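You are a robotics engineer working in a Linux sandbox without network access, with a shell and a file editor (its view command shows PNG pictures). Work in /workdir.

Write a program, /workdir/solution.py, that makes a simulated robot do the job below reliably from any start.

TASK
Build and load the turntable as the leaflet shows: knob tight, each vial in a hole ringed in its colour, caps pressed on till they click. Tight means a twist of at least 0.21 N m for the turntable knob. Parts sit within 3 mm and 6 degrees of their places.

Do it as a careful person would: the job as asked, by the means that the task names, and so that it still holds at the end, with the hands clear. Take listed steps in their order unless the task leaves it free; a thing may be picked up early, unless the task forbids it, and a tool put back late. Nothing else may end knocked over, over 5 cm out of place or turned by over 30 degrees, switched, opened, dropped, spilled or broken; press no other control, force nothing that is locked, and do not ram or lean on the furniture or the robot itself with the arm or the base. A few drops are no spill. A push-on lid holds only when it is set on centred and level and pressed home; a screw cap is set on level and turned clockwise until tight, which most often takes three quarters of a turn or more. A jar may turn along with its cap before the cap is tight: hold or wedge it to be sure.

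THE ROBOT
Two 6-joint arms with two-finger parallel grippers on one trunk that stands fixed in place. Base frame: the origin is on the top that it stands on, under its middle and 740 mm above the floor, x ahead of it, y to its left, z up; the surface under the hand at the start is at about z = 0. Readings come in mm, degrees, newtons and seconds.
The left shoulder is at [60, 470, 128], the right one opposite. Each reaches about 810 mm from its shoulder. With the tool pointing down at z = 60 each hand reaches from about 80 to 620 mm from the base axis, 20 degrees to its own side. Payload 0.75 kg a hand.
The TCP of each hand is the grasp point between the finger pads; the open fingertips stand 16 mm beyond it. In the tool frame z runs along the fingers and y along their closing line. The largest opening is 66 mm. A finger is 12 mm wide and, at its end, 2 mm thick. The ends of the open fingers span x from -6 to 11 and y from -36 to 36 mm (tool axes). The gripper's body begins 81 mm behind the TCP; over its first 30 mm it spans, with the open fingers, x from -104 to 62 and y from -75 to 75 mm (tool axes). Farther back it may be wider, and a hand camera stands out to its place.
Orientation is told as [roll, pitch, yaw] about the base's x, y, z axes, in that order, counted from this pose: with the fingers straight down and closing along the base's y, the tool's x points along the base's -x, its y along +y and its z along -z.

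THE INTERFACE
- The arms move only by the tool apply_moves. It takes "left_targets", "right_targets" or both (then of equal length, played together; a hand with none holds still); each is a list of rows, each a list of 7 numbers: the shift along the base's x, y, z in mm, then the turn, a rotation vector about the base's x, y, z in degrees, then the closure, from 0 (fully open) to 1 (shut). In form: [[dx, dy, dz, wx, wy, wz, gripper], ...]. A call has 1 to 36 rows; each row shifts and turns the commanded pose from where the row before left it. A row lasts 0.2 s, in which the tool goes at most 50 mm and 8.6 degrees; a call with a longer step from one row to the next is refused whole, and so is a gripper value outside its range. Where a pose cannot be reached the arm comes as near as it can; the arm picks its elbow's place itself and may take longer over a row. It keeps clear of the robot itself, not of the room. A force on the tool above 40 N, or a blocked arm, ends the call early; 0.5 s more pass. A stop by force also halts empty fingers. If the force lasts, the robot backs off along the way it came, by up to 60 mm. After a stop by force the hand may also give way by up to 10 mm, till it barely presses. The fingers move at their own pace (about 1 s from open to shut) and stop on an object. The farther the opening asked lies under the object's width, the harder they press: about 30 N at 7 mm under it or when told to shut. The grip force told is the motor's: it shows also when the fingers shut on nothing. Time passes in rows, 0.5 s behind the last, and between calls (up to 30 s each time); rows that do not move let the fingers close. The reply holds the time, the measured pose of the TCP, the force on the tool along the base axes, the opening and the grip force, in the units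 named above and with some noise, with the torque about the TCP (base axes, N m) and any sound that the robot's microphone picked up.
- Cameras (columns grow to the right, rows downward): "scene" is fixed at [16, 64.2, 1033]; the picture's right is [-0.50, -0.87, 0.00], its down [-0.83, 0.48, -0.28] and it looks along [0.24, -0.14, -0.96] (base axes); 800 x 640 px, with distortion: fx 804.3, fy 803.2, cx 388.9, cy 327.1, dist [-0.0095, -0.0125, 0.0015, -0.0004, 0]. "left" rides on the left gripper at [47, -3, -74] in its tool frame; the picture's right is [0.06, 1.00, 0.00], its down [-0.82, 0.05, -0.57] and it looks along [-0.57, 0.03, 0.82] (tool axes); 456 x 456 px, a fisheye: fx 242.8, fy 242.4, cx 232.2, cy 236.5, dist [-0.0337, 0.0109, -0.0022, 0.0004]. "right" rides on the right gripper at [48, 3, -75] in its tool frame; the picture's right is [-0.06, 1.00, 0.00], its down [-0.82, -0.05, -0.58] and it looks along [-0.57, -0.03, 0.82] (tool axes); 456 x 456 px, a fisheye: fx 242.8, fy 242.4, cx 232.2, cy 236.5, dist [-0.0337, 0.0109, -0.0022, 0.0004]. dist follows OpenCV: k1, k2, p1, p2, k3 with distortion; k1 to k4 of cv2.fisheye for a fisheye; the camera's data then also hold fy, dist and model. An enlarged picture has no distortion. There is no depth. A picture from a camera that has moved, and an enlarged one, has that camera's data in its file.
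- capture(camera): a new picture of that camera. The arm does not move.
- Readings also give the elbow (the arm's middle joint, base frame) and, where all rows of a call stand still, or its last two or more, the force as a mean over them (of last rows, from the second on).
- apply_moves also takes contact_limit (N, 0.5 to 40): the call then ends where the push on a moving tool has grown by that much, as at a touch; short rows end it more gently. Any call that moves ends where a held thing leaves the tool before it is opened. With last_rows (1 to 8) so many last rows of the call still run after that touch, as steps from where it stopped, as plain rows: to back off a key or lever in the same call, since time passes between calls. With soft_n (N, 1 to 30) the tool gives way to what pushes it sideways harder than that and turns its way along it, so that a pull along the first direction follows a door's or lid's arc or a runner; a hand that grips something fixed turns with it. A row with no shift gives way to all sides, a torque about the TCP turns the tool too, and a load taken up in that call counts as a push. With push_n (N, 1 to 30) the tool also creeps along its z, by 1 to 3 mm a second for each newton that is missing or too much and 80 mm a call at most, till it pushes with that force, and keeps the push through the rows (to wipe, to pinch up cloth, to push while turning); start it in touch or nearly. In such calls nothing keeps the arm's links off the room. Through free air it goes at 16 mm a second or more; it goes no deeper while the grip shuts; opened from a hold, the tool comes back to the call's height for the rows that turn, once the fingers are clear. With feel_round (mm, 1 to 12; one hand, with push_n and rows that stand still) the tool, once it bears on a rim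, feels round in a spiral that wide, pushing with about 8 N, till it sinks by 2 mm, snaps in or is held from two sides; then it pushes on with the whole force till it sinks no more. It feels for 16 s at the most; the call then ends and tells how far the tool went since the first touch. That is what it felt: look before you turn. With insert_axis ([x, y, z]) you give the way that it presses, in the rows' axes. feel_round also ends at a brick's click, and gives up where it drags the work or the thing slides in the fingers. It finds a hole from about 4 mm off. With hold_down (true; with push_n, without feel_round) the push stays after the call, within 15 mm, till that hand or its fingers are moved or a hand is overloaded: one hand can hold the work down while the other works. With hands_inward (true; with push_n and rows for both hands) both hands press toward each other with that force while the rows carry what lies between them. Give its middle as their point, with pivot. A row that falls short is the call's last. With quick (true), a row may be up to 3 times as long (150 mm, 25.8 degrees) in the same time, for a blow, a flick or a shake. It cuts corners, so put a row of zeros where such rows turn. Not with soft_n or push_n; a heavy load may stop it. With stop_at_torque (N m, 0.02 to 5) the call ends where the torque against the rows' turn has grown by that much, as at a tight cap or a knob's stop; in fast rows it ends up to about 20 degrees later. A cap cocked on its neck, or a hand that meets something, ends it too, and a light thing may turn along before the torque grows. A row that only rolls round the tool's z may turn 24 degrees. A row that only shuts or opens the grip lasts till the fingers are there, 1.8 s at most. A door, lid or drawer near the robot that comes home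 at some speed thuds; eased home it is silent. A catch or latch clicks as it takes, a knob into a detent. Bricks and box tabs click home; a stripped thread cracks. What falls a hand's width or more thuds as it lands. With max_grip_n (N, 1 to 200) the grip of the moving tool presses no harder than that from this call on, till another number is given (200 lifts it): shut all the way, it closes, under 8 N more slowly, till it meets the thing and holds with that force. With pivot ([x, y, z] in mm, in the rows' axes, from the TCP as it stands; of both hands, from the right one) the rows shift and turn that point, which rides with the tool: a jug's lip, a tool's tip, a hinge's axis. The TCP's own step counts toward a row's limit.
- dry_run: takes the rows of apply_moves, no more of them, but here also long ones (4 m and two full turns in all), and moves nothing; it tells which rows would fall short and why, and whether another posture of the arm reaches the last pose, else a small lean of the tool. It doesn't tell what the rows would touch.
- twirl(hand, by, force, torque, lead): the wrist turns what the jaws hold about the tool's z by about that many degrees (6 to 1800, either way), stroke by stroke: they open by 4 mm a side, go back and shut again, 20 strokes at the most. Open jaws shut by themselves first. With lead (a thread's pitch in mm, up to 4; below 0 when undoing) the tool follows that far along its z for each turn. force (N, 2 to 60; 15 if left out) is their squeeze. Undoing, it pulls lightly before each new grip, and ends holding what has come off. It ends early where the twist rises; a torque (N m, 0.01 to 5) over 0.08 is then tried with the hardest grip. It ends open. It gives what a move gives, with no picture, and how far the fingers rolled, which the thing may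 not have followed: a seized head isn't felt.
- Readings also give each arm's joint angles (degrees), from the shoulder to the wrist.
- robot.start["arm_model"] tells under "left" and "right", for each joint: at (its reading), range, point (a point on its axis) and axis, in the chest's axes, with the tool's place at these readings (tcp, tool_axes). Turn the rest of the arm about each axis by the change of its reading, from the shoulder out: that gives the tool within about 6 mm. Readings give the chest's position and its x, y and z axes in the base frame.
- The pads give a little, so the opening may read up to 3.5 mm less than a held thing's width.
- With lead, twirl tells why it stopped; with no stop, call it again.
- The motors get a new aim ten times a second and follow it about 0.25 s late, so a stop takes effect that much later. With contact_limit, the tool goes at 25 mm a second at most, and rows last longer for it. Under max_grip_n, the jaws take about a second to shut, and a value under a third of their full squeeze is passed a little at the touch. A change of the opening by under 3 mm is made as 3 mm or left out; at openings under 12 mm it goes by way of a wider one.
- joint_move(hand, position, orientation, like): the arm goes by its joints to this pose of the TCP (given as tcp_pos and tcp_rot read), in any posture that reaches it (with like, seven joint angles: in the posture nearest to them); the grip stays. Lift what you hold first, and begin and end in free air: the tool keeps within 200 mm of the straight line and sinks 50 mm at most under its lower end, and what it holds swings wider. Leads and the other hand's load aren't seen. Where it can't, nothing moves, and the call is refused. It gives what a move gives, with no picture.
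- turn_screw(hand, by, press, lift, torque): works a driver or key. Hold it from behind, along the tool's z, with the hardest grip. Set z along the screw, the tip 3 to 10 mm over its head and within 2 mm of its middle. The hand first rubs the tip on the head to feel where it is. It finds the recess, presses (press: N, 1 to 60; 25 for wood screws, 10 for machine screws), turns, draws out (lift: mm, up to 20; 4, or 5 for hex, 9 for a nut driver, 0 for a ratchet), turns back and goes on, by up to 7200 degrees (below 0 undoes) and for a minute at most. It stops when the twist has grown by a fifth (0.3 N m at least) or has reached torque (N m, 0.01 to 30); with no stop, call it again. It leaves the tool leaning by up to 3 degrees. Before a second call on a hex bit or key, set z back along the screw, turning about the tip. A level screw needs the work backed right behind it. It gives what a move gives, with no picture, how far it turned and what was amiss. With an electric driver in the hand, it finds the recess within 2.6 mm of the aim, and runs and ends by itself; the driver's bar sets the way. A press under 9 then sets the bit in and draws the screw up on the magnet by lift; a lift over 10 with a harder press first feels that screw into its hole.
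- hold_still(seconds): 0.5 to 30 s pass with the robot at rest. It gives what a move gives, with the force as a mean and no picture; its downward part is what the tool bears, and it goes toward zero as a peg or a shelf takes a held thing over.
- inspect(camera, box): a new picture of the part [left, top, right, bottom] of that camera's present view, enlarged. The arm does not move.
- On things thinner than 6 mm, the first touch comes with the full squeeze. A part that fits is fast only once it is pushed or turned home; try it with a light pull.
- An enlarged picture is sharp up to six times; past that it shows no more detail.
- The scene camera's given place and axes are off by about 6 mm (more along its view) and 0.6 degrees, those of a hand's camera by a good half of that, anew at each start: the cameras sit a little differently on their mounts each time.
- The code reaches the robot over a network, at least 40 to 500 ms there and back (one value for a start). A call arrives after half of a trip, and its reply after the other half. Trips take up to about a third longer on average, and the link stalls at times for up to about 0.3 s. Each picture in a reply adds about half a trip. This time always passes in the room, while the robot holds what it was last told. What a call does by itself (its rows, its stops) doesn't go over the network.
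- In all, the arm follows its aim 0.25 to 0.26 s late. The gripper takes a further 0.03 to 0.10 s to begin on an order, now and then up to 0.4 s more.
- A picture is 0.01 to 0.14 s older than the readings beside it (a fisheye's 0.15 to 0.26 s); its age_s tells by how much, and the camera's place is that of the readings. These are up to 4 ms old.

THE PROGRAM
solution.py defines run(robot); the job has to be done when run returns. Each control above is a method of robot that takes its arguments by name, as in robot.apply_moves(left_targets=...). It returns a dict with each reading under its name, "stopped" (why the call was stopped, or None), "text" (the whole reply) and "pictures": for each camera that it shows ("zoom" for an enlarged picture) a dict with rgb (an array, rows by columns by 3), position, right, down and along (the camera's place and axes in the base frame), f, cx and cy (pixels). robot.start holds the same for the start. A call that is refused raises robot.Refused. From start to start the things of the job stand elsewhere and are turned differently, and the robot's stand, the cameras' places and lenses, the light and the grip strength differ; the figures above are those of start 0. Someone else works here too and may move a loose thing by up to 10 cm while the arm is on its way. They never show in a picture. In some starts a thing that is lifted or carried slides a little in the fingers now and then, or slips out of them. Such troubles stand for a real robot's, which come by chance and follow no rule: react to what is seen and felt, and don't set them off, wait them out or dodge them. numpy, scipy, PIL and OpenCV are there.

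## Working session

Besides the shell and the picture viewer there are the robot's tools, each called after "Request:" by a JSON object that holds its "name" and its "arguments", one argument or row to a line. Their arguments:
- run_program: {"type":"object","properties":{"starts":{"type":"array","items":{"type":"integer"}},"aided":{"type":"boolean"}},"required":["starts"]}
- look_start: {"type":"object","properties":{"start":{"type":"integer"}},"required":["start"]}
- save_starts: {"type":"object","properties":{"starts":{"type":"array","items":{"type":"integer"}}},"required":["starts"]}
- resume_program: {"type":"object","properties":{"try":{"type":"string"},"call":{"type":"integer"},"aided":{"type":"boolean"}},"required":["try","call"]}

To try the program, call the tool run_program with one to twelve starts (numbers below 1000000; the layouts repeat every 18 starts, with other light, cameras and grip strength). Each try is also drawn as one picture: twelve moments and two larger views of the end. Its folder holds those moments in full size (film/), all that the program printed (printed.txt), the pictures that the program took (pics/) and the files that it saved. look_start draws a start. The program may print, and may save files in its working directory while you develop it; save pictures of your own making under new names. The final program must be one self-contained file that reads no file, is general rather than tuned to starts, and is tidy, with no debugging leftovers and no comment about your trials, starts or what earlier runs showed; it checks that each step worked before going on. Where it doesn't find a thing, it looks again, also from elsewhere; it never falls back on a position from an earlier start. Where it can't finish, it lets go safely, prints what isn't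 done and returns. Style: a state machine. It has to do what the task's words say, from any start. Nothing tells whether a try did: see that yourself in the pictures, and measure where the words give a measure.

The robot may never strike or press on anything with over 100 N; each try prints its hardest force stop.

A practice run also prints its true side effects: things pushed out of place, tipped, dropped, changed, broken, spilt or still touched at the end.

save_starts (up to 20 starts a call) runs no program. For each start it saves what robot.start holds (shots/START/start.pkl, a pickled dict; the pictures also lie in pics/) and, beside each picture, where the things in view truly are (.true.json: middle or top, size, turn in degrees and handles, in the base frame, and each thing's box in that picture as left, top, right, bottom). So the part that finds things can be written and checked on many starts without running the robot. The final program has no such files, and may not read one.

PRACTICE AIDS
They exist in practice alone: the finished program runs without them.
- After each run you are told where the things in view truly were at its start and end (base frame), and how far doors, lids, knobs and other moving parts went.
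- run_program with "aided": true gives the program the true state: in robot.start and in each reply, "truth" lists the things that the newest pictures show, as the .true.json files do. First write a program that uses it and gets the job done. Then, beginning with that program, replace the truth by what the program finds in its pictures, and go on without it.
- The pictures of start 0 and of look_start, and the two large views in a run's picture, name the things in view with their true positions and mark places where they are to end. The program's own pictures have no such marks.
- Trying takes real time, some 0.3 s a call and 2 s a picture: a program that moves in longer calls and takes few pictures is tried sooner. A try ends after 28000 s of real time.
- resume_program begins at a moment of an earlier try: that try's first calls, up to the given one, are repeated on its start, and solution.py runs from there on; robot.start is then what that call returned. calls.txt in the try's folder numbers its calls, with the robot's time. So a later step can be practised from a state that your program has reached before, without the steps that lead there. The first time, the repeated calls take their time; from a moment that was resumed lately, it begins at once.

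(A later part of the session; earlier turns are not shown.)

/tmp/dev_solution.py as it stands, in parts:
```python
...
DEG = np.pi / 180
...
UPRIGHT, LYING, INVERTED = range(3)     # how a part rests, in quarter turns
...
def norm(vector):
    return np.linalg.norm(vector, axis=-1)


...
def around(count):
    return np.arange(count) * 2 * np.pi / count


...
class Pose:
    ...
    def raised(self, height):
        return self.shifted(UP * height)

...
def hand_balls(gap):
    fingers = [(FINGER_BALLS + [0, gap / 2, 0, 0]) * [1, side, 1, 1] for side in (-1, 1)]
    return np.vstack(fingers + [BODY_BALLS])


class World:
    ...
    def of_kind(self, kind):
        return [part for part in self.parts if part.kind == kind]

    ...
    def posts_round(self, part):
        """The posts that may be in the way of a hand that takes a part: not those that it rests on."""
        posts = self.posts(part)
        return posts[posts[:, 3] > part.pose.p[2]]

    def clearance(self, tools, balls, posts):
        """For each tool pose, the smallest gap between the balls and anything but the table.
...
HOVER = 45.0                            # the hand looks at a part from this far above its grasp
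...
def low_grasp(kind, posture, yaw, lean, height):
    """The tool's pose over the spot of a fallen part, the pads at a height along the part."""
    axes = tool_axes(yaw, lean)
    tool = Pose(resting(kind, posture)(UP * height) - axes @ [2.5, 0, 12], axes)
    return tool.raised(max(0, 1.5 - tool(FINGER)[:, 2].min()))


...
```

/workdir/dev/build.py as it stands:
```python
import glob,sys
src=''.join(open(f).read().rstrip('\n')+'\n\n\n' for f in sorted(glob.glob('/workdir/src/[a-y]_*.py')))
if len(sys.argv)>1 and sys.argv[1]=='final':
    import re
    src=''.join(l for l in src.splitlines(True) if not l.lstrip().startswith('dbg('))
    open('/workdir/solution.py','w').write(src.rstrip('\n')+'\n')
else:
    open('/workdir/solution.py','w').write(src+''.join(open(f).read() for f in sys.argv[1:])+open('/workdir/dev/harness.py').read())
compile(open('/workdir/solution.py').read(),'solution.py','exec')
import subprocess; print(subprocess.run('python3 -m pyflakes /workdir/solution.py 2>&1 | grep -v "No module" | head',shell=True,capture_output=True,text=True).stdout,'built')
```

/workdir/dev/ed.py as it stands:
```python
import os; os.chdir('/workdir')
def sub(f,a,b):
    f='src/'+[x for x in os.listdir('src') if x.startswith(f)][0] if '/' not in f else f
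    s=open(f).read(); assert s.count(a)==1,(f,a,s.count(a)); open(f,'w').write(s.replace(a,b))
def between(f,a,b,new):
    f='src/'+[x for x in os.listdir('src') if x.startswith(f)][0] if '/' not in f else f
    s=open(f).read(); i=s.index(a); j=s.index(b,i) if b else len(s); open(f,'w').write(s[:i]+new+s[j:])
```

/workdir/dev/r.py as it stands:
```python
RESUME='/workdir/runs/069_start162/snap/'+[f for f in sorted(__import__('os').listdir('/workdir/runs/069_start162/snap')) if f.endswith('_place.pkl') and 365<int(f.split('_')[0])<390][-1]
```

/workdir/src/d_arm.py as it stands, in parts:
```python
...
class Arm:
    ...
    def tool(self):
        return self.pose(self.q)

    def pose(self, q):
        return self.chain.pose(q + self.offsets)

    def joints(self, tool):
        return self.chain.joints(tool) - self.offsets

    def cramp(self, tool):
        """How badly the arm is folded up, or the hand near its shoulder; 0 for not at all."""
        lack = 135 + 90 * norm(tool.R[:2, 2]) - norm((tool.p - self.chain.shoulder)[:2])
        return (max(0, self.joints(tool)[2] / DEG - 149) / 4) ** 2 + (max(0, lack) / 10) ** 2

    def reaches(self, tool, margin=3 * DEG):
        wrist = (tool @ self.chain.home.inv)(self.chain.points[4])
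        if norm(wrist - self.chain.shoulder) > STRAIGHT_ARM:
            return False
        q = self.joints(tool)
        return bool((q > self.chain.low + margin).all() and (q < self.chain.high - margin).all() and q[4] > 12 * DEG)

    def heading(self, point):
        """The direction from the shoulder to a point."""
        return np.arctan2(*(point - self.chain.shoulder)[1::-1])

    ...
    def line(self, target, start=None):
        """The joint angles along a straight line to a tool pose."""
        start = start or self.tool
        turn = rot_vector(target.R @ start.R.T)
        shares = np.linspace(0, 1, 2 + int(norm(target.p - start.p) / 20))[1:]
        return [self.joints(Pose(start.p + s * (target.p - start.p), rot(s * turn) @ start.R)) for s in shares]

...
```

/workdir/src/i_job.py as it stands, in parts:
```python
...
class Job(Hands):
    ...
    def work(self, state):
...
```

```bash
cd /workdir; echo "RESUME='/workdir/runs/075_start191/snap/153_relay.pkl'" > dev/r.py; cat > dev/x2.py <<'E'
def resumed(job,name):
    w=job.world; arm=job.arms[0]; part=[p for p in w.of_kind('spacer')][0]; posts=w.posts_round(part); shown=0
    print(part.pose.p,part.pose.yaw/DEG,arm.heading(part.pose.p)/DEG,arm.chain.shoulder)
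    for turn in (0,6,12,18):
        for lean in (-40,-30,-20,-10,0,10,20,30,40,50):
            hand=low_grasp('spacer',LYING,around(24)[turn],lean*DEG,8); tool=part.pose@hand
            room=w.clearance([tool.raised(h) for h in np.linspace(0,HOVER,4)],hand_balls(24),posts).min()
            if room<-8 or not arm.reaches(tool): continue
            rows,_=arm.rows([arm.joints(tool.raised(150))]+arm.line(tool,tool.raised(150))[2::3]+[arm.joints(tool)],45)
            t=job.robot.dry_run(left_targets=rows)['text'] if len(rows)<=36 else 'long'
            toward=-(tool.R[:2,2]@(tool.p-arm.chain.shoulder)[:2])/norm((tool.p-arm.chain.shoulder)[:2])
            print(turn,lean,'room %.0f cramp %.0f toward %.2f'%(room,arm.cramp(tool),toward),arm.joints(tool)/DEG,len(rows),t[:150].replace('\n',' '))
E
python3 dev/build.py dev/r.py dev/x2.py
```

```text
 built
```

Request:
{"name": "resume_program", "arguments": {
  "try": "runs/075_start191",
  "call": 153
}}

```text
start 191: the program ran to its end; ended at 310 s after 12 calls; force stops 0; side effects: none; picture: runs/076_start191/film.png
truly, at the start (base frame, mm): turntable base middle [274.0, -37.0, 35.0], turned 7.0 degrees; brass spacer middle [95.0, -52.0, 8.0], turned -152.0 degrees; brass spacer middle [416.0, -21.0, 8.0], turned 121.0 degrees; brass spacer middle [96.0, 305.0, 8.0], turned 142.0 degrees; hole plate middle [366.0, 192.0, 9.0], turned -59.0 degrees; blue banded vial middle [416.0, -142.0, 23.0], turned -85.0 degrees; orange banded vial middle [188.0, -335.0, 23.0], turned 62.0 degrees; green banded vial middle [554.0, -229.0, 23.0], turned -1.0 degrees; orange banded vial middle [269.0, -301.0, 23.0], turned 24.0 degrees; green banded vial middle [112.0, -108.0, 23.0], turned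 -104.0 degrees; blue banded vial middle [330.0, -375.0, 23.0], turned 28.0 degrees; turntable knob middle [123.0, 42.0, 8.0], turned -136.0 degrees; snap cap middle [563.0, -343.0, 6.0], turned 11.0 degrees; snap cap middle [277.0, -227.0, 6.0], turned -44.0 degrees; snap cap middle [457.0, -14.0, 6.0], turned 88.0 degrees; snap cap middle [320.0, -256.0, 6.0], turned -179.0 degrees
truly, at the end (base frame, mm): turntable base middle [274.0, -37.0, 35.0], turned 7.0 degrees; brass spacer middle [270.0, -4.0, 32.0], turned -93.0 degrees; brass spacer middle [308.0, -44.0, 32.0], turned 57.0 degrees; brass spacer middle [89.0, 354.0, 6.0], turned -98.0 degrees; hole plate middle [366.0, 192.0, 9.0], turned -59.0 degrees; blue banded vial middle [416.0, -142.0, 23.0], turned -85.0 degrees; orange banded vial middle [188.0, -335.0, 23.0], turned 62.0 degrees; green banded vial middle [554.0, -229.0, 23.0], turned -1.0 degrees; orange banded vial middle [269.0, -301.0, 23.0], turned 24.0 degrees; green banded vial middle [112.0, -108.0, 23.0], turned -104.0 degrees; blue banded vial middle [330.0, -375.0, 23.0], turned 28.0 degrees; turntable knob middle [123.0, 42.0, 8.0], turned -136.0 degrees; snap cap middle [563.0, -343.0, 6.0], turned 11.0 degrees; snap cap middle [277.0, -227.0, 6.0], turned -44.0 degrees; snap cap middle [457.0, -14.0, 6.0], turned 88.0 degrees; snap cap middle [320.0, -256.0, 6.0], turned -179.0 degrees
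[ 82.6 352.9   0.0] -8.070520748520552 -79.09371213450669 [ 60.0 470.1 128.0]
0 -40 room -1 cramp 49 toward 0.25 [ 41.2   0.0 149.8  21.1  65.2  17.1] 16 left hand would fall short: row 15, 16 (row 15: the arm would meet the robot's body; short by 12.0 mm and 0.0 degrees; no clear posture reaches the la
0 -30 room -1 cramp 35 toward 0.19 [ 46.2  -9.1 153.5  19.2  60.0  23.8] 16 left hand would fall short: row 15, 16 (row 15: the arm would meet the robot's body; short by 11.0 mm and 0.0 degrees; no clear posture reaches the la
0 -20 room -2 cramp 24 toward 0.13 [ 53.5 -18.0 157.0  15.8  54.9  33.7] 15 left hand would fall short: row 14, 15 (row 14: the arm would meet the robot's body; short by 5.0 mm and 0.0 degrees; no clear posture reaches the las
12 20 room -6 cramp 25 toward 0.12 [  54.6  -19.3  157.5   16.0   55.3 -145.1] 18 left hand would fall short: row 17, 18 (row 17: the arm would meet the robot's body; short by 13.0 mm and 0.0 degrees; no clear posture reaches the la
12 30 room -1 cramp 37 toward 0.18 [  47.0  -10.5  154.0   19.5   60.5 -155.4] 19 left hand would fall short: row 18, 19 (row 18: the arm would meet the robot's body; short by 7.0 mm and 0.0 degrees; no clear posture reaches the las
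12 40 room -1 cramp 51 toward 0.24 [  41.7   -1.3  150.3   21.3   65.8 -162.3] 20 left hand would fall short: row 19, 20 (row 19: the arm would meet the robot's body; short by 7.0 mm and 0.0 degrees; no clear posture reaches the las
12 50 room -1 cramp 67 toward 0.29 [  38.1    7.9  146.6   22.2   71.1 -167.1] 22 left hand would fall short: row 21, 22 (row 21: the arm would meet the robot's body; short by 9.0 mm and 0.0 degrees; no clear posture reaches the las
18 -40 room 4 cramp 41 toward 0.61 [ 89.8   6.1 140.9  -7.0  71.0  -4.9] 11 every row is in reach
18 -30 room 4 cramp 28 toward 0.48 [ 88.7  -2.6 146.0  -6.5  64.6  -6.4] 9 every row is in reach
18 -20 room 4 cramp 17 toward 0.33 [ 87.0 -11.7 151.3  -5.6  58.3  -8.6] 8 every row is in reach
18 -10 room 4 cramp 11 toward 0.16 [ 84.3 -21.2 156.7  -4.1  52.5 -12.2] 8 left hand would fall short: row 8 (row 8: the arm would meet the robot's body; short by 30.0 mm and 0.0 degrees; no clear posture reaches the last pos
18 0 room -6 cramp 13 toward -0.00 [ 80.1 -31.3 162.1  -1.1  47.3 -18.5] 8 left hand would fall short: row 7, 8 (row 7: the arm would meet the robot's body; short by 10.0 mm and 0.0 degrees; no clear posture reaches the last 
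calls 12 real 1
```

```bash
cd /workdir/dev; cat > /tmp/e.py <<'E'
from ed import *
sub('d_arm',"""        lack = 135 + 90 * norm(tool.R[:2, 2]) - norm((tool.p - self.chain.shoulder)[:2])
""","""        lean, outreach = tool.R[:2, 2], (tool.p - self.chain.shoulder)[:2]
        inward = max(0, -lean @ outreach / norm(outreach))      # such a lean takes the hand's body off the shoulder
        lack = 135 + 90 * max(0, norm(lean) - 1.4 * inward) - norm(outreach)
""")
E
PYTHONPATH=.:$PYTHONPATH python3 /tmp/e.py; cd ..; cat > dev/x2.py <<'E'
def resumed(job,name):
    job.review=job.finish
    for s in job.world.slots:
        s.failures=0 if s.kind=='spacer' else 99
    job.work(job.choose)
E
python3 dev/build.py dev/r.py dev/x2.py
```

```text
 built
```

Request:
{"name": "resume_program", "arguments": {
  "try": "runs/075_start191",
  "call": 153
}}

```text
start 191: the program ran to its end; ended at 519 s after 97 calls; force stops 0; side effects: none; picture: runs/077_start191/film.png
truly, at the start (base frame, mm): turntable base middle [274.0, -37.0, 35.0], turned 7.0 degrees; brass spacer middle [95.0, -52.0, 8.0], turned -152.0 degrees; brass spacer middle [416.0, -21.0, 8.0], turned 121.0 degrees; brass spacer middle [96.0, 305.0, 8.0], turned 142.0 degrees; hole plate middle [366.0, 192.0, 9.0], turned -59.0 degrees; blue banded vial middle [416.0, -142.0, 23.0], turned -85.0 degrees; orange banded vial middle [188.0, -335.0, 23.0], turned 62.0 degrees; green banded vial middle [554.0, -229.0, 23.0], turned -1.0 degrees; orange banded vial middle [269.0, -301.0, 23.0], turned 24.0 degrees; green banded vial middle [112.0, -108.0, 23.0], turned -104.0 degrees; blue banded vial middle [330.0, -375.0, 23.0], turned 28.0 degrees; turntable knob middle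 [123.0, 42.0, 8.0], turned -136.0 degrees; snap cap middle [563.0, -343.0, 6.0], turned 11.0 degrees; snap cap middle [277.0, -227.0, 6.0], turned -44.0 degrees; snap cap middle [457.0, -14.0, 6.0], turned 88.0 degrees; snap cap middle [320.0, -256.0, 6.0], turned -179.0 degrees
truly, at the end (base frame, mm): turntable base middle [274.0, -37.0, 35.0], turned 7.0 degrees; brass spacer middle [270.0, -4.0, 32.0], turned -93.0 degrees; brass spacer middle [308.0, -44.0, 32.0], turned 57.0 degrees; brass spacer middle [244.0, -53.0, 32.0], turned -118.0 degrees; hole plate middle [366.0, 192.0, 9.0], turned -59.0 degrees; blue banded vial middle [416.0, -142.0, 23.0], turned -85.0 degrees; orange banded vial middle [188.0, -335.0, 23.0], turned 62.0 degrees; green banded vial middle [554.0, -229.0, 23.0], turned -1.0 degrees; orange banded vial middle [269.0, -301.0, 23.0], turned 24.0 degrees; green banded vial middle [112.0, -108.0, 23.0], turned -104.0 degrees; blue banded vial middle [330.0, -375.0, 23.0], turned 28.0 degrees; turntable knob middle [123.0, 42.0, 8.0], turned -136.0 degrees; snap cap middle [563.0, -343.0, 6.0], turned 11.0 degrees; snap cap middle [277.0, -227.0, 6.0], turned -44.0 degrees; snap cap middle [457.0, -14.0, 6.0], turned 88.0 degrees; snap cap middle [320.0, -256.0, 6.0], turned -179.0 degrees
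place: the left arm did not arrive (stopped in row 8 (left hand): the held thing left the tool; the commanded pose is now the measured one)
fetch: the spacer lies otherwise than it seemed to
Not done: hole plate, knob, vial in hole 1, vial in hole 2, vial in hole 3, vial in hole 4, vial in hole 5, vial in hole 6, cap in hole 1, cap in hole 2, cap in hole 3, cap in hole 4, cap in hole 5, cap in hole 6
calls 97 real 97
```

```bash
cd /workdir; grep -v "align\|settle" runs/077_start191/dbg.txt | cut -c1-150 | head -50
```

```text
[153] == salvage spacer 1 -> 1 left 16.0 19.0 17.02 [ 82.6 352.9   0.0]
[153] state salvage
[156] examine spacer [ 82.6 352.9   7.0] 1 0.82 62 [ 82.3 352.2   0.3] -8.01
[160] gripped 15.7 27.2
[161] state put_aside
[165] stood [ 0.6 -1.4 -0.3] 0.05
[167] == salvage spacer 1 -> 0 left 14.0 35.0 0.12 [130.6 303.6   0.0]
[167] state salvage
[170] examine spacer [130.6 303.6   7.0] 1 0.95 64 [131.3 305.0  -1.0] 164.39
[174] gripped 12.1 27.3
[175] state put_aside
[178] hold [-0.3  0.1 -0.2] [ 0.4 -1.1  0.0] 0.82 40
[180] stood [0.1 1.5 0.2] 0.61
[182] == spacer 3 left 10.0 0.63 [130.1 306.5   0.0]
[184] turntable [ 0.1 -0.2 -0.6] [ 0.3 -0.3  0.9] 0.84 146
[187] locate spacer [ 0.5 -0.1  0.2] 0.78 88
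[191] gripped 12.2 26.5
[193] TROUBLE the left arm did not arrive (stopped in row 8: the held thing left the tool) stopped in row 8: the held thing left the tool thud 
[193] state recover
[195] state search
[195] search 0 ['spacer'] [223.5  55.9   0.0]
[197] == spacer 3 right 0.0 0.14 [153.7  64.4  -0.0]
[200] turntable [-0.3 -1.0 -0.1] [-0.3  0.1 -0.2] 0.99 146
[203] examine spacer [153.7  64.4   8.0] 1 0.95 88 [155.0  66.4   1.1] 53.32
[203] TROUBLE the spacer lies otherwise than it seemed to   
[203] state recover
[205] == salvage spacer 1 -> 0 left 14.0 35.0 1.24 [155.0  66.4   0.0]
[205] state salvage
[209] examine spacer [155.0  66.4   7.0] 1 0.97 64 [155.1  64.8  -0.8] 53.0
[214] gripped 12.1 27.3
[215] state put_aside
[218] hold [-0.9 -0.0  0.0] [ 0.1 -0.8  0.0] 0.98 40
[220] stood [0.2 1.2 0.8] 0.22
[222] == spacer 3 right 10.0 0.29 [130.2 106.2   0.0]
[225] turntable [ 0.2  0.1 -0.1] [ 0.0  0.0 -0.1] 0.99 146
[228] locate spacer [-0.3 -0.5  1.3] 0.93 88
[232] gripped 12.7 27.5
[235] turntable [0.4 1.0 0.1] [-0.1 -0.0 -0.2] 0.94 109
[238] hold [-0.1  0.4  1.2] [ 0.1 -0.0 -0.0] 0.98 55
[238] turntable [-0.3  0.2  0.1] [0.0 0.0 0.1] 0.91 102
[244] entry [-0.5  0.5 24.8]  [ 0.0 -0.5  0.5]
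[245] bear [-0.7 -0.1  0.6]  [-1.0  0.3  3.1] 
[247] state check_seat
[248] turntable [ 0.2 -0.1 -0.1] [-0.0  0.0 -0.1] 0.91 106
[249] in place [-0.3  0.1  0.1] 0.86 88 0.27
[249] state finish
```

```bash
cd /workdir; rm -rf bak/src_v11; cp -r src bak/src_v11; python3 dev/build.py
```

```text
 built
```

Request:
{"name": "run_program", "arguments": {
  "starts": [184,193,194,195,196,197,198,199,200,201,202,203]
}}

```text
start 184: the program ran to its end; ended at 1379 s after 674 calls; force stops 0; side effects: none; picture: runs/078_start184/film.png
truly, at the start (base frame, mm): turntable base middle [330.0, -90.0, 35.0], turned -79.0 degrees; brass spacer middle [78.0, -45.0, 8.0], turned 17.0 degrees; brass spacer middle [135.0, -212.0, 8.0], turned 44.0 degrees; brass spacer middle [93.0, 71.0, 8.0], turned -23.0 degrees; hole plate middle [374.0, 106.0, 9.0], turned -89.0 degrees; blue banded vial middle [474.0, -95.0, 23.0], turned 58.0 degrees; orange banded vial middle [589.0, -287.0, 23.0], turned 160.0 degrees; green banded vial middle [291.0, -231.0, 23.0], turned -145.0 degrees; orange banded vial middle [539.0, -276.0, 23.0], turned 164.0 degrees; green banded vial middle [130.0, -110.0, 23.0], turned -5.0 degrees; blue banded vial middle [318.0, -305.0, 23.0], turned 87.0 degrees; turntable knob middle [217.0, 228.0, 8.0], turned -29.0 degrees; snap cap middle [476.0, -49.0, 6.0], turned 106.0 degrees; snap cap middle [276.0, -475.0, 6.0], turned 153.0 degrees; snap cap middle [175.0, -263.0, 6.0], turned -133.0 degrees; snap cap middle [131.0, -306.0, 6.0], turned -155.0 degrees
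truly, at the end (base frame, mm): turntable base middle [330.0, -90.0, 35.0], turned -80.0 degrees; hole plate middle [330.0, -90.0, 49.0], turned -81.0 degrees; blue banded vial middle [269.0, -100.0, 47.0], turned 83.0 degrees; orange banded vial middle [380.0, -126.0, 47.0], turned -71.0 degrees; green banded vial middle [340.0, -151.0, 47.0], turned -124.0 degrees; orange banded vial middle [294.0, -140.0, 47.0], turned 144.0 degrees; green banded vial middle [391.0, -80.0, 47.0], turned -53.0 degrees; blue banded vial middle [366.0, -39.0, 47.0], turned 126.0 degrees; turntable knob middle [330.0, -90.0, 66.0], turned -54.0 degrees; snap cap middle [294.0, -140.0, 67.0], turned 125.0 degrees; snap cap middle [391.0, -80.0, 67.0], turned -149.0 degrees; snap cap middle [269.0, -100.0, 67.0], turned -141.0 degrees; snap cap middle [380.0, -126.0, 67.0], turned -160.0 degrees; snap cap middle [366.0, -39.0, 68.0], turned 100.0 degrees; snap cap middle [340.0, -151.0, 67.0], turned 130.0 degrees; black indicator electrode middle [371.0, 460.0, 56.0], turned -90.0 degrees
The turntable is built and loaded.
calls 674 real 666

start 193: the program ran to its end; ended at 1484 s after 676 calls; force stops 0; side effects: none; picture: runs/078_start193/film.png
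truly, at the start (base frame, mm): turntable base middle [288.0, -28.0, 35.0], turned -17.0 degrees; brass spacer middle [135.0, -19.0, 8.0], turned 109.0 degrees; brass spacer middle [428.0, -2.0, 8.0], turned -146.0 degrees; brass spacer middle [148.0, -95.0, 8.0], turned -46.0 degrees; hole plate middle [238.0, 296.0, 9.0], turned -118.0 degrees; blue banded vial middle [157.0, -161.0, 23.0], turned -45.0 degrees; orange banded vial middle [194.0, -404.0, 23.0], turned -100.0 degrees; green banded vial middle [443.0, -138.0, 23.0], turned 129.0 degrees; orange banded vial middle [200.0, -360.0, 23.0], turned -140.0 degrees; green banded vial middle [441.0, -216.0, 23.0], turned 76.0 degrees; blue banded vial middle [199.0, -228.0, 23.0], turned -67.0 degrees; turntable knob middle [201.0, 145.0, 8.0], turned -65.0 degrees; snap cap middle [250.0, 106.0, 6.0], turned 98.0 degrees; snap cap middle [404.0, -367.0, 6.0], turned 81.0 degrees; snap cap middle [249.0, -326.0, 6.0], turned -150.0 degrees; snap cap middle [-18.0, -255.0, 6.0], turned -94.0 degrees
truly, at the end (base frame, mm): turntable base middle [288.0, -28.0, 35.0], turned -17.0 degrees; brass spacer middle [255.0, -30.0, 32.0], turned -166.0 degrees; hole plate middle [288.0, -28.0, 49.0], turned -17.0 degrees; blue banded vial middle [271.0, -88.0, 47.0], turned -60.0 degrees; orange banded vial middle [343.0, 0.0, 47.0], turned 19.0 degrees; green banded vial middle [347.0, -46.0, 47.0], turned 131.0 degrees; orange banded vial middle [317.0, -83.0, 47.0], turned -141.0 degrees; green banded vial middle [305.0, 30.0, 47.0], turned 103.0 degrees; blue banded vial middle [259.0, 26.0, 47.0], turned -39.0 degrees; turntable knob middle [288.0, -28.0, 66.0], turned -85.0 degrees; snap cap middle [271.0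, -88.0, 67.0], turned 98.0 degrees; snap cap middle [343.0, 0.0, 67.0], turned 125.0 degrees; snap cap middle [317.0, -83.0, 67.0], turned -121.0 degrees; snap cap middle [259.0, 26.0, 68.0], turned -124.0 degrees; snap cap middle [305.0, 30.0, 68.0], turned 171.0 degrees; snap cap middle [347.0, -46.0, 67.0], turned -9.0 degrees
The turntable is built and loaded.
calls 676 real 705

start 194: the program ran to its end; ended at 1458 s after 683 calls; force stops 0; side effects: none; picture: runs/078_start194/film.png
truly, at the start (base frame, mm): turntable base middle [281.0, 36.0, 35.0], turned -100.0 degrees; brass spacer middle [114.0, 142.0, 8.0], turned 61.0 degrees; brass spacer middle [218.0, 168.0, 8.0], turned -156.0 degrees; brass spacer middle [406.0, 108.0, 8.0], turned 89.0 degrees; hole plate middle [249.0, 293.0, 9.0], turned 98.0 degrees; blue banded vial middle [321.0, -85.0, 23.0], turned -1.0 degrees; orange banded vial middle [261.0, -232.0, 23.0], turned 169.0 degrees; green banded vial middle [209.0, -191.0, 23.0], turned -105.0 degrees; orange banded vial middle [464.0, -319.0, 23.0], turned -80.0 degrees; green banded vial middle [70.0, -211.0, 23.0], turned -169.0 degrees; blue banded vial middle [108.0, -147.0, 23.0], turned -140.0 degrees; turntable knob middle [131.0, 61.0, 8.0], turned 51.0 degrees; snap cap middle [422.0, 156.0, 6.0], turned -94.0 degrees; snap cap middle [262.0, -189.0, 6.0], turned -167.0 degrees; snap cap middle [284.0, -288.0, 6.0], turned 70.0 degrees; snap cap middle [451.0, -265.0, 6.0], turned -20.0 degrees
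truly, at the end (base frame, mm): turntable base middle [281.0, 37.0, 35.0], turned -100.0 degrees; hole plate middle [281.0, 37.0, 49.0], turned -101.0 degrees; blue banded vial middle [219.0, 49.0, 47.0], turned 19.0 degrees; orange banded vial middle [229.0, 2.0, 47.0], turned -168.0 degrees; green banded vial middle [269.0, -23.0, 47.0], turned -101.0 degrees; orange banded vial middle [315.0, -14.0, 47.0], turned -46.0 degrees; green banded vial middle [342.0, 26.0, 47.0], turned 121.0 degrees; blue banded vial middle [332.0, 73.0, 47.0], turned -103.0 degrees; turntable knob middle [281.0, 37.0, 66.0], turned 50.0 degrees; snap cap middle [315.0, -14.0, 67.0], turned -104.0 degrees; snap cap middle [229.0, 2.0, 67.0], turned -162.0 degrees; snap cap middle [341.0, 26.0, 68.0], turned 103.0 degrees; snap cap middle [332.0, 73.0, 67.0], turned 30.0 degrees; snap cap middle [269.0, -23.0, 67.0], turned -34.0 degrees; snap cap middle [219.0, 49.0, 67.0], turned -155.0 degrees; gas inlet tube middle [321.0, 520.0, 54.0], turned -90.0 degrees
The turntable is built and loaded.
calls 683 real 703

start 195: the program ran to its end; ended at 1119 s after 630 calls; force stops 0; side effects: none; picture: runs/078_start195/film.png
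truly, at the start (base frame, mm): turntable base middle [316.0, -166.0, 35.0], turned 178.0 degrees; brass spacer middle [50.0, -119.0, 8.0], turned 76.0 degrees; brass spacer middle [137.0, 56.0, 8.0], turned -8.0 degrees; brass spacer middle [112.0, 213.0, 8.0], turned -125.0 degrees; hole plate middle [344.0, 53.0, 9.0], turned -21.0 degrees; blue banded vial middle [466.0, -365.0, 23.0], turned 23.0 degrees; orange banded vial middle [445.0, -461.0, 23.0], turned -14.0 degrees; green banded vial middle [93.0, -283.0, 23.0], turned -111.0 degrees; orange banded vial middle [205.0, -408.0, 23.0], turned -104.0 degrees; green banded vial middle [158.0, -50.0, 23.0], turned -24.0 degrees; blue banded vial middle [219.0, -479.0, 23.0], turned 43.0 degrees; turntable knob middle [174.0, -149.0, 8.0], turned -135.0 degrees; snap cap middle [182.0, 42.0, 6.0], turned -95.0 degrees; snap cap middle [129.0, -229.0, 6.0], turned 114.0 degrees; snap cap middle [265.0, -409.0, 6.0], turned 3.0 degrees; snap cap middle [515.0, -369.0, 6.0], turned -75.0 degrees
truly, at the end (base frame, mm): turntable base middle [316.0, -167.0, 35.0], turned 178.0 degrees; brass spacer middle [315.0, -200.0, 32.0], turned -9.0 degrees; brass spacer middle [349.0, -156.0, 32.0], turned -52.0 degrees; hole plate middle [316.0, -166.0, 49.0], turned 177.0 degrees; blue banded vial middle [319.0, -104.0, 47.0], turned 72.0 degrees; orange banded vial middle [269.0, -208.0, 47.0], turned 58.0 degrees; green banded vial middle [313.0, -229.0, 47.0], turned -144.0 degrees; orange banded vial middle [274.0, -120.0, 47.0], turned -92.0 degrees; green banded vial middle [254.0, -164.0, 47.0], turned -43.0 degrees; blue banded vial middle [357.0, -213.0, 47.0], turned 83.0 degrees; turntable knob middle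 [316.0, -167.0, 66.0], turned -172.0 degrees; snap cap middle [319.0, -104.0, 67.0], turned -105.0 degrees; snap cap middle [274.0, -120.0, 67.0], turned 98.0 degrees; snap cap middle [269.0, -208.0, 68.0], turned 45.0 degrees; snap cap middle [313.0, -229.0, 67.0], turned -64.0 degrees; snap cap middle [357.0, -213.0, 67.0], turned 69.0 degrees
The turntable is built and loaded.
calls 630 real 618

start 196: the program ran to its end; ended at 1223 s after 628 calls; force stops 0; side effects: none; picture: runs/078_start196/film.png
truly, at the start (base frame, mm): turntable base middle [305.0, -109.0, 35.0], turned -90.0 degrees; brass spacer middle [414.0, -154.0, 8.0], turned -25.0 degrees; brass spacer middle [79.0, 109.0, 8.0], turned 109.0 degrees; brass spacer middle [453.0, 37.0, 8.0], turned -113.0 degrees; hole plate middle [357.0, 221.0, 9.0], turned -52.0 degrees; blue banded vial middle [479.0, -455.0, 23.0], turned 178.0 degrees; orange banded vial middle [494.0, -242.0, 23.0], turned -138.0 degrees; green banded vial middle [566.0, -344.0, 23.0], turned -73.0 degrees; orange banded vial middle [181.0, -171.0, 23.0], turned 111.0 degrees; green banded vial middle [316.0, -283.0, 23.0], turned 142.0 degrees; blue banded vial middle [499.0, 15.0, 23.0], turned 22.0 degrees; turntable knob middle [177.0, 76.0, 8.0], turned 141.0 degrees; snap cap middle [406.0, -442.0, 6.0], turned 119.0 degrees; snap cap middle [210.0, -292.0, 6.0], turned -145.0 degrees; snap cap middle [486.0, -71.0, 6.0], turned -122.0 degrees; snap cap middle [100.0, -149.0, 6.0], turned 176.0 degrees
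truly, at the end (base frame, mm): turntable base middle [305.0, -109.0, 35.0], turned -90.0 degrees; hole plate middle [306.0, -109.0, 49.0], turned -90.0 degrees; blue banded vial middle [349.0, -65.0, 47.0], turned -121.0 degrees; orange banded vial middle [350.0, -153.0, 47.0], turned -137.0 degrees; green banded vial middle [368.0, -108.0, 47.0], turned -88.0 degrees; orange banded vial middle [262.0, -154.0, 47.0], turned 112.0 degrees; green banded vial middle [306.0, -171.0, 47.0], turned 170.0 degrees; blue banded vial middle [244.0, -110.0, 47.0], turned -8.0 degrees; turntable knob middle [305.0, -109.0, 66.0], turned 106.0 degrees; snap cap middle [349.0, -65.0, 67.0], turned 174.0 degrees; snap cap middle [244.0, -110.0, 67.0], turned -131.0 degrees; snap cap middle [350.0, -153.0, 67.0], turned -119.0 degrees; snap cap middle [262.0, -154.0, 67.0], turned 161.0 degrees; snap cap middle [306.0, -171.0, 67.0], turned -81.0 degrees; snap cap middle [368.0, -108.0, 68.0], turned 6.0 degrees; black indicator electrode middle [371.0, 460.0, 56.0], turned -90.0 degrees
The turntable is built and loaded.
calls 628 real 632

start 197: the program ran to its end; ended at 1213 s after 637 calls; force stops 0; side effects: none; picture: runs/078_start197/film.png
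truly, at the start (base frame, mm): turntable base middle [334.0, -139.0, 35.0], turned -80.0 degrees; brass spacer middle [145.0, -58.0, 8.0], turned 158.0 degrees; brass spacer middle [479.0, -48.0, 8.0], turned -24.0 degrees; brass spacer middle [184.0, -4.0, 8.0], turned -116.0 degrees; hole plate middle [305.0, 121.0, 9.0], turned -89.0 degrees; blue banded vial middle [302.0, -531.0, 23.0], turned -178.0 degrees; orange banded vial middle [261.0, -281.0, 23.0], turned -23.0 degrees; green banded vial middle [327.0, -358.0, 23.0], turned 79.0 degrees; orange banded vial middle [188.0, -265.0, 23.0], turned 63.0 degrees; green banded vial middle [189.0, -168.0, 23.0], turned -29.0 degrees; blue banded vial middle [189.0, -457.0, 23.0], turned -135.0 degrees; turntable knob middle [202.0, -80.0, 8.0], turned -143.0 degrees; snap cap middle [577.0, -397.0, 6.0], turned 115.0 degrees; snap cap middle [538.0, -483.0, 6.0], turned 77.0 degrees; snap cap middle [281.0, -405.0, 6.0], turned 81.0 degrees; snap cap middle [463.0, -480.0, 6.0], turned -122.0 degrees
truly, at the end (base frame, mm): turntable base middle [334.0, -140.0, 35.0], turned -80.0 degrees; brass spacer middle [368.0, -133.0, 32.0], turned 176.0 degrees; hole plate middle [333.0, -140.0, 49.0], turned -80.0 degrees; blue banded vial middle [370.0, -89.0, 47.0], turned -125.0 degrees; orange banded vial middle [298.0, -190.0, 47.0], turned -26.0 degrees; green banded vial middle [395.0, -129.0, 47.0], turned 88.0 degrees; orange banded vial middle [384.0, -175.0, 47.0], turned 45.0 degrees; green banded vial middle [344.0, -200.0, 47.0], turned -35.0 degrees; blue banded vial middle [272.0, -150.0, 47.0], turned -63.0 degrees; turntable knob middle [334.0, -140.0, 66.0], turned 177.0 degrees; snap cap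 middle [384.0, -175.0, 68.0], turned 142.0 degrees; snap cap middle [370.0, -89.0, 67.0], turned 127.0 degrees; snap cap middle [272.0, -150.0, 68.0], turned 122.0 degrees; snap cap middle [395.0, -129.0, 68.0], turned -82.0 degrees; snap cap middle [344.0, -201.0, 68.0], turned -83.0 degrees; snap cap middle [298.0, -190.0, 68.0], turned -136.0 degrees
fetch: the plate is not where it was
The turntable is built and loaded.
calls 637 real 630

start 198: the program ran to its end; ended at 1162 s after 654 calls; force stops 0; side effects: none; picture: runs/078_start198/film.png
truly, at the start (base frame, mm): turntable base middle [352.0, -14.0, 35.0], turned -102.0 degrees; brass spacer middle [212.0, 227.0, 8.0], turned -121.0 degrees; brass spacer middle [219.0, 154.0, 8.0], turned -11.0 degrees; brass spacer middle [89.0, -3.0, 8.0], turned -9.0 degrees; hole plate middle [357.0, 211.0, 9.0], turned 168.0 degrees; blue banded vial middle [481.0, -348.0, 23.0], turned -125.0 degrees; orange banded vial middle [186.0, -111.0, 23.0], turned -65.0 degrees; green banded vial middle [99.0, -313.0, 23.0], turned 150.0 degrees; orange banded vial middle [188.0, -183.0, 23.0], turned 112.0 degrees; green banded vial middle [255.0, -219.0, 23.0], turned 102.0 degrees; blue banded vial middle [203.0, -375.0, 23.0], turned 137.0 degrees; turntable knob middle [211.0, 78.0, 8.0], turned 159.0 degrees; snap cap middle [224.0, -268.0, 6.0], turned -34.0 degrees; snap cap middle [143.0, -297.0, 6.0], turned -138.0 degrees; snap cap middle [322.0, -450.0, 6.0], turned -2.0 degrees; snap cap middle [63.0, -65.0, 6.0], turned -33.0 degrees
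truly, at the end (base frame, mm): turntable base middle [352.0, -15.0, 35.0], turned -103.0 degrees; hole plate middle [352.0, -14.0, 49.0], turned -103.0 degrees; blue banded vial middle [292.0, 0.0, 47.0], turned -74.0 degrees; orange banded vial middle [300.0, -47.0, 47.0], turned -74.0 degrees; green banded vial middle [412.0, -26.0, 47.0], turned 31.0 degrees; orange banded vial middle [385.0, -66.0, 47.0], turned 100.0 degrees; green banded vial middle [338.0, -74.0, 47.0], turned 119.0 degrees; blue banded vial middle [404.0, 20.0, 47.0], turned -89.0 degrees; turntable knob middle [352.0, -15.0, 66.0], turned 123.0 degrees; snap cap middle [300.0, -47.0, 67.0], turned -15.0 degrees; snap cap middle [338.0, -74.0, 67.0], turned -150.0 degrees; snap cap middle [404.0, 20.0, 67.0], turned 45.0 degrees; snap cap middle [385.0, -66.0, 67.0], turned -71.0 degrees; snap cap middle [292.0, 0.0, 68.0], turned -140.0 degrees; snap cap middle [412.0, -26.0, 68.0], turned 28.0 degrees; black indicator electrode middle [321.0, 460.0, 56.0], turned -90.0 degrees
The turntable is built and loaded.
calls 654 real 628

start 199: the program ran to its end; ended at 1300 s after 689 calls; force stops 0; side effects: none; picture: runs/078_start199/film.png
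truly, at the start (base frame, mm): turntable base middle [347.0, -35.0, 35.0], turned -91.0 degrees; brass spacer middle [338.0, 389.0, 8.0], turned 104.0 degrees; brass spacer middle [149.0, 102.0, 8.0], turned -97.0 degrees; brass spacer middle [87.0, 181.0, 8.0], turned -164.0 degrees; hole plate middle [406.0, 209.0, 9.0], turned -94.0 degrees; blue banded vial middle [395.0, 89.0, 23.0], turned -93.0 degrees; orange banded vial middle [164.0, -362.0, 23.0], turned -56.0 degrees; green banded vial middle [474.0, -109.0, 23.0], turned 95.0 degrees; orange banded vial middle [102.0, -71.0, 23.0], turned -141.0 degrees; green banded vial middle [190.0, -128.0, 23.0], turned 161.0 degrees; blue banded vial middle [281.0, -187.0, 23.0], turned 153.0 degrees; turntable knob middle [247.0, 176.0, 8.0], turned -122.0 degrees; snap cap middle [493.0, -215.0, 6.0], turned 155.0 degrees; snap cap middle [462.0, -50.0, 6.0], turned -152.0 degrees; snap cap middle [315.0, -260.0, 6.0], turned 60.0 degrees; snap cap middle [170.0, -68.0, 6.0], turned -163.0 degrees
truly, at the end (base frame, mm): turntable base middle [348.0, -37.0, 35.0], turned -92.0 degrees; hole plate middle [348.0, -36.0, 49.0], turned -92.0 degrees; blue banded vial middle [286.0, -34.0, 47.0], turned -109.0 degrees; orange banded vial middle [391.0, -82.0, 47.0], turned -45.0 degrees; green banded vial middle [345.0, -97.0, 47.0], turned 104.0 degrees; orange banded vial middle [302.0, -78.0, 47.0], turned 170.0 degrees; green banded vial middle [409.0, -39.0, 47.0], turned 114.0 degrees; blue banded vial middle [394.0, 7.0, 47.0], turned 117.0 degrees; turntable knob middle [348.0, -37.0, 66.0], turned 145.0 degrees; snap cap middle [391.0, -82.0, 67.0], turned -137.0 degrees; snap cap middle [302.0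, -78.0, 67.0], turned -78.0 degrees; snap cap middle [345.0, -97.0, 67.0], turned 72.0 degrees; snap cap middle [286.0, -34.0, 67.0], turned 180.0 degrees; snap cap middle [394.0, 7.0, 67.0], turned -161.0 degrees; snap cap middle [409.0, -39.0, 67.0], turned -49.0 degrees; gas inlet tube middle [371.0, 470.0, 54.0], turned -90.0 degrees
The turntable is built and loaded.
calls 689 real 670

start 200: the program ran to its end; ended at 1310 s after 700 calls; force stops 0; side effects: none; picture: runs/078_start200/film.png
truly, at the start (base frame, mm): turntable base middle [328.0, -25.0, 35.0], turned -4.0 degrees; brass spacer middle [232.0, -155.0, 8.0], turned -70.0 degrees; brass spacer middle [166.0, 45.0, 8.0], turned 168.0 degrees; brass spacer middle [178.0, 270.0, 8.0], turned 179.0 degrees; hole plate middle [337.0, 268.0, 9.0], turned -29.0 degrees; blue banded vial middle [162.0, -86.0, 23.0], turned -87.0 degrees; orange banded vial middle [316.0, -174.0, 23.0], turned -176.0 degrees; green banded vial middle [315.0, -344.0, 23.0], turned 90.0 degrees; orange banded vial middle [162.0, -374.0, 23.0], turned -179.0 degrees; green banded vial middle [631.0, -226.0, 23.0], turned -54.0 degrees; blue banded vial middle [173.0, -231.0, 23.0], turned 45.0 degrees; turntable knob middle [104.0, 134.0, 8.0], turned -85.0 degrees; snap cap middle [194.0, -34.0, 6.0], turned -3.0 degrees; snap cap middle [315.0, -302.0, 6.0], turned -5.0 degrees; snap cap middle [424.0, -143.0, 6.0], turned -19.0 degrees; snap cap middle [113.0, -229.0, 6.0], turned -59.0 degrees
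truly, at the end (base frame, mm): turntable base middle [329.0, -27.0, 35.0], turned -6.0 degrees; hole plate middle [329.0, -26.0, 49.0], turned -6.0 degrees; blue banded vial middle [322.0, -88.0, 47.0], turned -109.0 degrees; orange banded vial middle [368.0, -75.0, 47.0], turned -168.0 degrees; green banded vial middle [336.0, 35.0, 47.0], turned 128.0 degrees; orange banded vial middle [378.0, 13.0, 47.0], turned 85.0 degrees; green banded vial middle [390.0, -34.0, 47.0], turned -32.0 degrees; blue banded vial middle [290.0, 22.0, 47.0], turned 39.0 degrees; turntable knob middle [329.0, -27.0, 66.0], turned 113.0 degrees; snap cap middle [322.0, -88.0, 67.0], turned -23.0 degrees; snap cap middle [378.0, 13.0, 68.0], turned 20.0 degrees; snap cap middle [368.0, -75.0, 68.0], turned -40.0 degrees; snap cap middle [336.0, 35.0, 67.0], turned -66.0 degrees; snap cap middle [290.0, 22.0, 68.0], turned -6.0 degrees; snap cap middle [390.0, -34.0, 67.0], turned 2.0 degrees; rubber septum middle [319.0, 470.0, 35.0], turned -90.0 degrees
The turntable is built and loaded.
calls 700 real 668

start 201: the program ran to its end; ended at 1368 s after 699 calls; force stops 0; side effects: none; picture: runs/078_start201/film.png
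truly, at the start (base frame, mm): turntable base middle [281.0, -23.0, 35.0], turned -88.0 degrees; brass spacer middle [222.0, 181.0, 8.0], turned -58.0 degrees; brass spacer middle [-13.0, 128.0, 8.0], turned 43.0 degrees; brass spacer middle [269.0, 99.0, 8.0], turned 136.0 degrees; hole plate middle [352.0, 225.0, 9.0], turned 7.0 degrees; blue banded vial middle [233.0, -186.0, 23.0], turned 134.0 degrees; orange banded vial middle [154.0, 149.0, 23.0], turned -12.0 degrees; green banded vial middle [93.0, -155.0, 23.0], turned -8.0 degrees; orange banded vial middle [366.0, -326.0, 23.0], turned 25.0 degrees; green banded vial middle [418.0, -90.0, 23.0], turned -116.0 degrees; blue banded vial middle [142.0, -138.0, 23.0], turned 133.0 degrees; turntable knob middle [95.0, 284.0, 8.0], turned 117.0 degrees; snap cap middle [544.0, -183.0, 6.0], turned 23.0 degrees; snap cap middle [416.0, 14.0, 6.0], turned -166.0 degrees; snap cap middle [312.0, -321.0, 6.0], turned 160.0 degrees; snap cap middle [50.0, -104.0, 6.0], turned 61.0 degrees
truly, at the end (base frame, mm): turntable base middle [281.0, -24.0, 35.0], turned -88.0 degrees; hole plate middle [281.0, -24.0, 49.0], turned -88.0 degrees; blue banded vial middle [219.0, -25.0, 47.0], turned 137.0 degrees; orange banded vial middle [239.0, -69.0, 47.0], turned 19.0 degrees; green banded vial middle [343.0, -23.0, 47.0], turned -51.0 degrees; orange banded vial middle [327.0, -67.0, 47.0], turned 41.0 degrees; green banded vial middle [284.0, -86.0, 47.0], turned -85.0 degrees; blue banded vial middle [324.0, 21.0, 47.0], turned 121.0 degrees; turntable knob middle [281.0, -24.0, 66.0], turned 110.0 degrees; snap cap middle [327.0, -67.0, 67.0], turned 144.0 degrees; snap cap middle [283.0, -85.0, 68.0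], turned -149.0 degrees; snap cap middle [343.0, -23.0, 67.0], turned -169.0 degrees; snap cap middle [239.0, -69.0, 67.0], turned 48.0 degrees; snap cap middle [219.0, -25.0, 68.0], turned -166.0 degrees; snap cap middle [323.0, 21.0, 68.0], turned -79.0 degrees; gas inlet tube middle [321.0, 520.0, 54.0], turned -90.0 degrees
The turntable is built and loaded.
calls 699 real 671

start 202: the program ran to its end; ended at 1336 s after 702 calls; force stops 0; side effects: none; picture: runs/078_start202/film.png
truly, at the start (base frame, mm): turntable base middle [330.0, -90.0, 35.0], turned -79.0 degrees; brass spacer middle [78.0, -45.0, 8.0], turned 17.0 degrees; brass spacer middle [135.0, -212.0, 8.0], turned 44.0 degrees; brass spacer middle [93.0, 71.0, 8.0], turned -23.0 degrees; hole plate middle [374.0, 106.0, 9.0], turned -89.0 degrees; blue banded vial middle [474.0, -95.0, 23.0], turned 58.0 degrees; orange banded vial middle [589.0, -287.0, 23.0], turned 160.0 degrees; green banded vial middle [291.0, -231.0, 23.0], turned -145.0 degrees; orange banded vial middle [539.0, -276.0, 23.0], turned 164.0 degrees; green banded vial middle [130.0, -110.0, 23.0], turned -5.0 degrees; blue banded vial middle [318.0, -305.0, 23.0], turned 87.0 degrees; turntable knob middle [217.0, 228.0, 8.0], turned -29.0 degrees; snap cap middle [476.0, -49.0, 6.0], turned 106.0 degrees; snap cap middle [276.0, -475.0, 6.0], turned 153.0 degrees; snap cap middle [175.0, -263.0, 6.0], turned -133.0 degrees; snap cap middle [131.0, -306.0, 6.0], turned -155.0 degrees
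truly, at the end (base frame, mm): turntable base middle [330.0, -90.0, 35.0], turned -79.0 degrees; hole plate middle [330.0, -89.0, 49.0], turned -79.0 degrees; blue banded vial middle [270.0, -101.0, 47.0], turned 69.0 degrees; orange banded vial middle [381.0, -124.0, 47.0], turned -81.0 degrees; green banded vial middle [342.0, -150.0, 47.0], turned -106.0 degrees; orange banded vial middle [296.0, -141.0, 47.0], turned 145.0 degrees; green banded vial middle [392.0, -78.0, 47.0], turned -36.0 degrees; blue banded vial middle [365.0, -38.0, 47.0], turned 98.0 degrees; turntable knob middle [330.0, -90.0, 66.0], turned -112.0 degrees; snap cap middle [342.0, -150.0, 68.0], turned 119.0 degrees; snap cap middle [365.0, -38.0, 67.0], turned -150.0 degrees; snap cap middle [270.0, -101.0, 67.0], turned -142.0 degrees; snap cap middle [381.0, -124.0, 67.0], turned -166.0 degrees; snap cap middle [392.0, -78.0, 68.0], turned 102.0 degrees; snap cap middle [296.0, -141.0, 67.0], turned 131.0 degrees; gas inlet tube middle [371.0, 420.0, 54.0], turned -90.0 degrees
The turntable is built and loaded.
calls 702 real 691

start 203: the program ran to its end; ended at 1309 s after 725 calls; force stops 0; side effects: none; picture: runs/078_start203/film.png
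truly, at the start (base frame, mm): turntable base middle [343.0, -62.0, 35.0], turned 7.0 degrees; brass spacer middle [206.0, 338.0, 8.0], turned 145.0 degrees; brass spacer middle [454.0, 77.0, 8.0], turned 65.0 degrees; brass spacer middle [254.0, 252.0, 8.0], turned -116.0 degrees; hole plate middle [397.0, 245.0, 9.0], turned -172.0 degrees; blue banded vial middle [355.0, -395.0, 23.0], turned -44.0 degrees; orange banded vial middle [575.0, -161.0, 23.0], turned -58.0 degrees; green banded vial middle [535.0, -206.0, 23.0], turned -58.0 degrees; orange banded vial middle [224.0, -338.0, 23.0], turned -97.0 degrees; green banded vial middle [490.0, -154.0, 23.0], turned -125.0 degrees; blue banded vial middle [269.0, -186.0, 23.0], turned -139.0 degrees; turntable knob middle [192.0, 55.0, 8.0], turned 127.0 degrees; snap cap middle [591.0, -238.0, 6.0], turned 84.0 degrees; snap cap middle [463.0, -24.0, 6.0], turned 77.0 degrees; snap cap middle [146.0, -228.0, 6.0], turned 27.0 degrees; snap cap middle [185.0, -46.0, 6.0], turned -29.0 degrees
truly, at the end (base frame, mm): turntable base middle [343.0, -62.0, 35.0], turned 6.0 degrees; hole plate middle [344.0, -63.0, 49.0], turned 6.0 degrees; blue banded vial middle [295.0, -24.0, 47.0], turned 7.0 degrees; orange banded vial middle [392.0, -101.0, 47.0], turned -126.0 degrees; green banded vial middle [337.0, -1.0, 47.0], turned -7.0 degrees; orange banded vial middle [383.0, -14.0, 47.0], turned -61.0 degrees; green banded vial middle [405.0, -56.0, 47.0], turned -117.0 degrees; blue banded vial middle [350.0, -124.0, 47.0], turned -141.0 degrees; turntable knob middle [343.0, -62.0, 66.0], turned 82.0 degrees; snap cap middle [295.0, -24.0, 67.0], turned 136.0 degrees; snap cap middle [392.0, -100.0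, 68.0], turned 9.0 degrees; snap cap middle [337.0, -1.0, 67.0], turned 3.0 degrees; snap cap middle [405.0, -56.0, 67.0], turned -57.0 degrees; snap cap middle [383.0, -14.0, 67.0], turned 2.0 degrees; snap cap middle [350.0, -124.0, 68.0], turned 116.0 degrees; gas inlet tube middle [371.0, 470.0, 54.0], turned -90.0 degrees
The turntable is built and loaded.
calls 725 real 674
```

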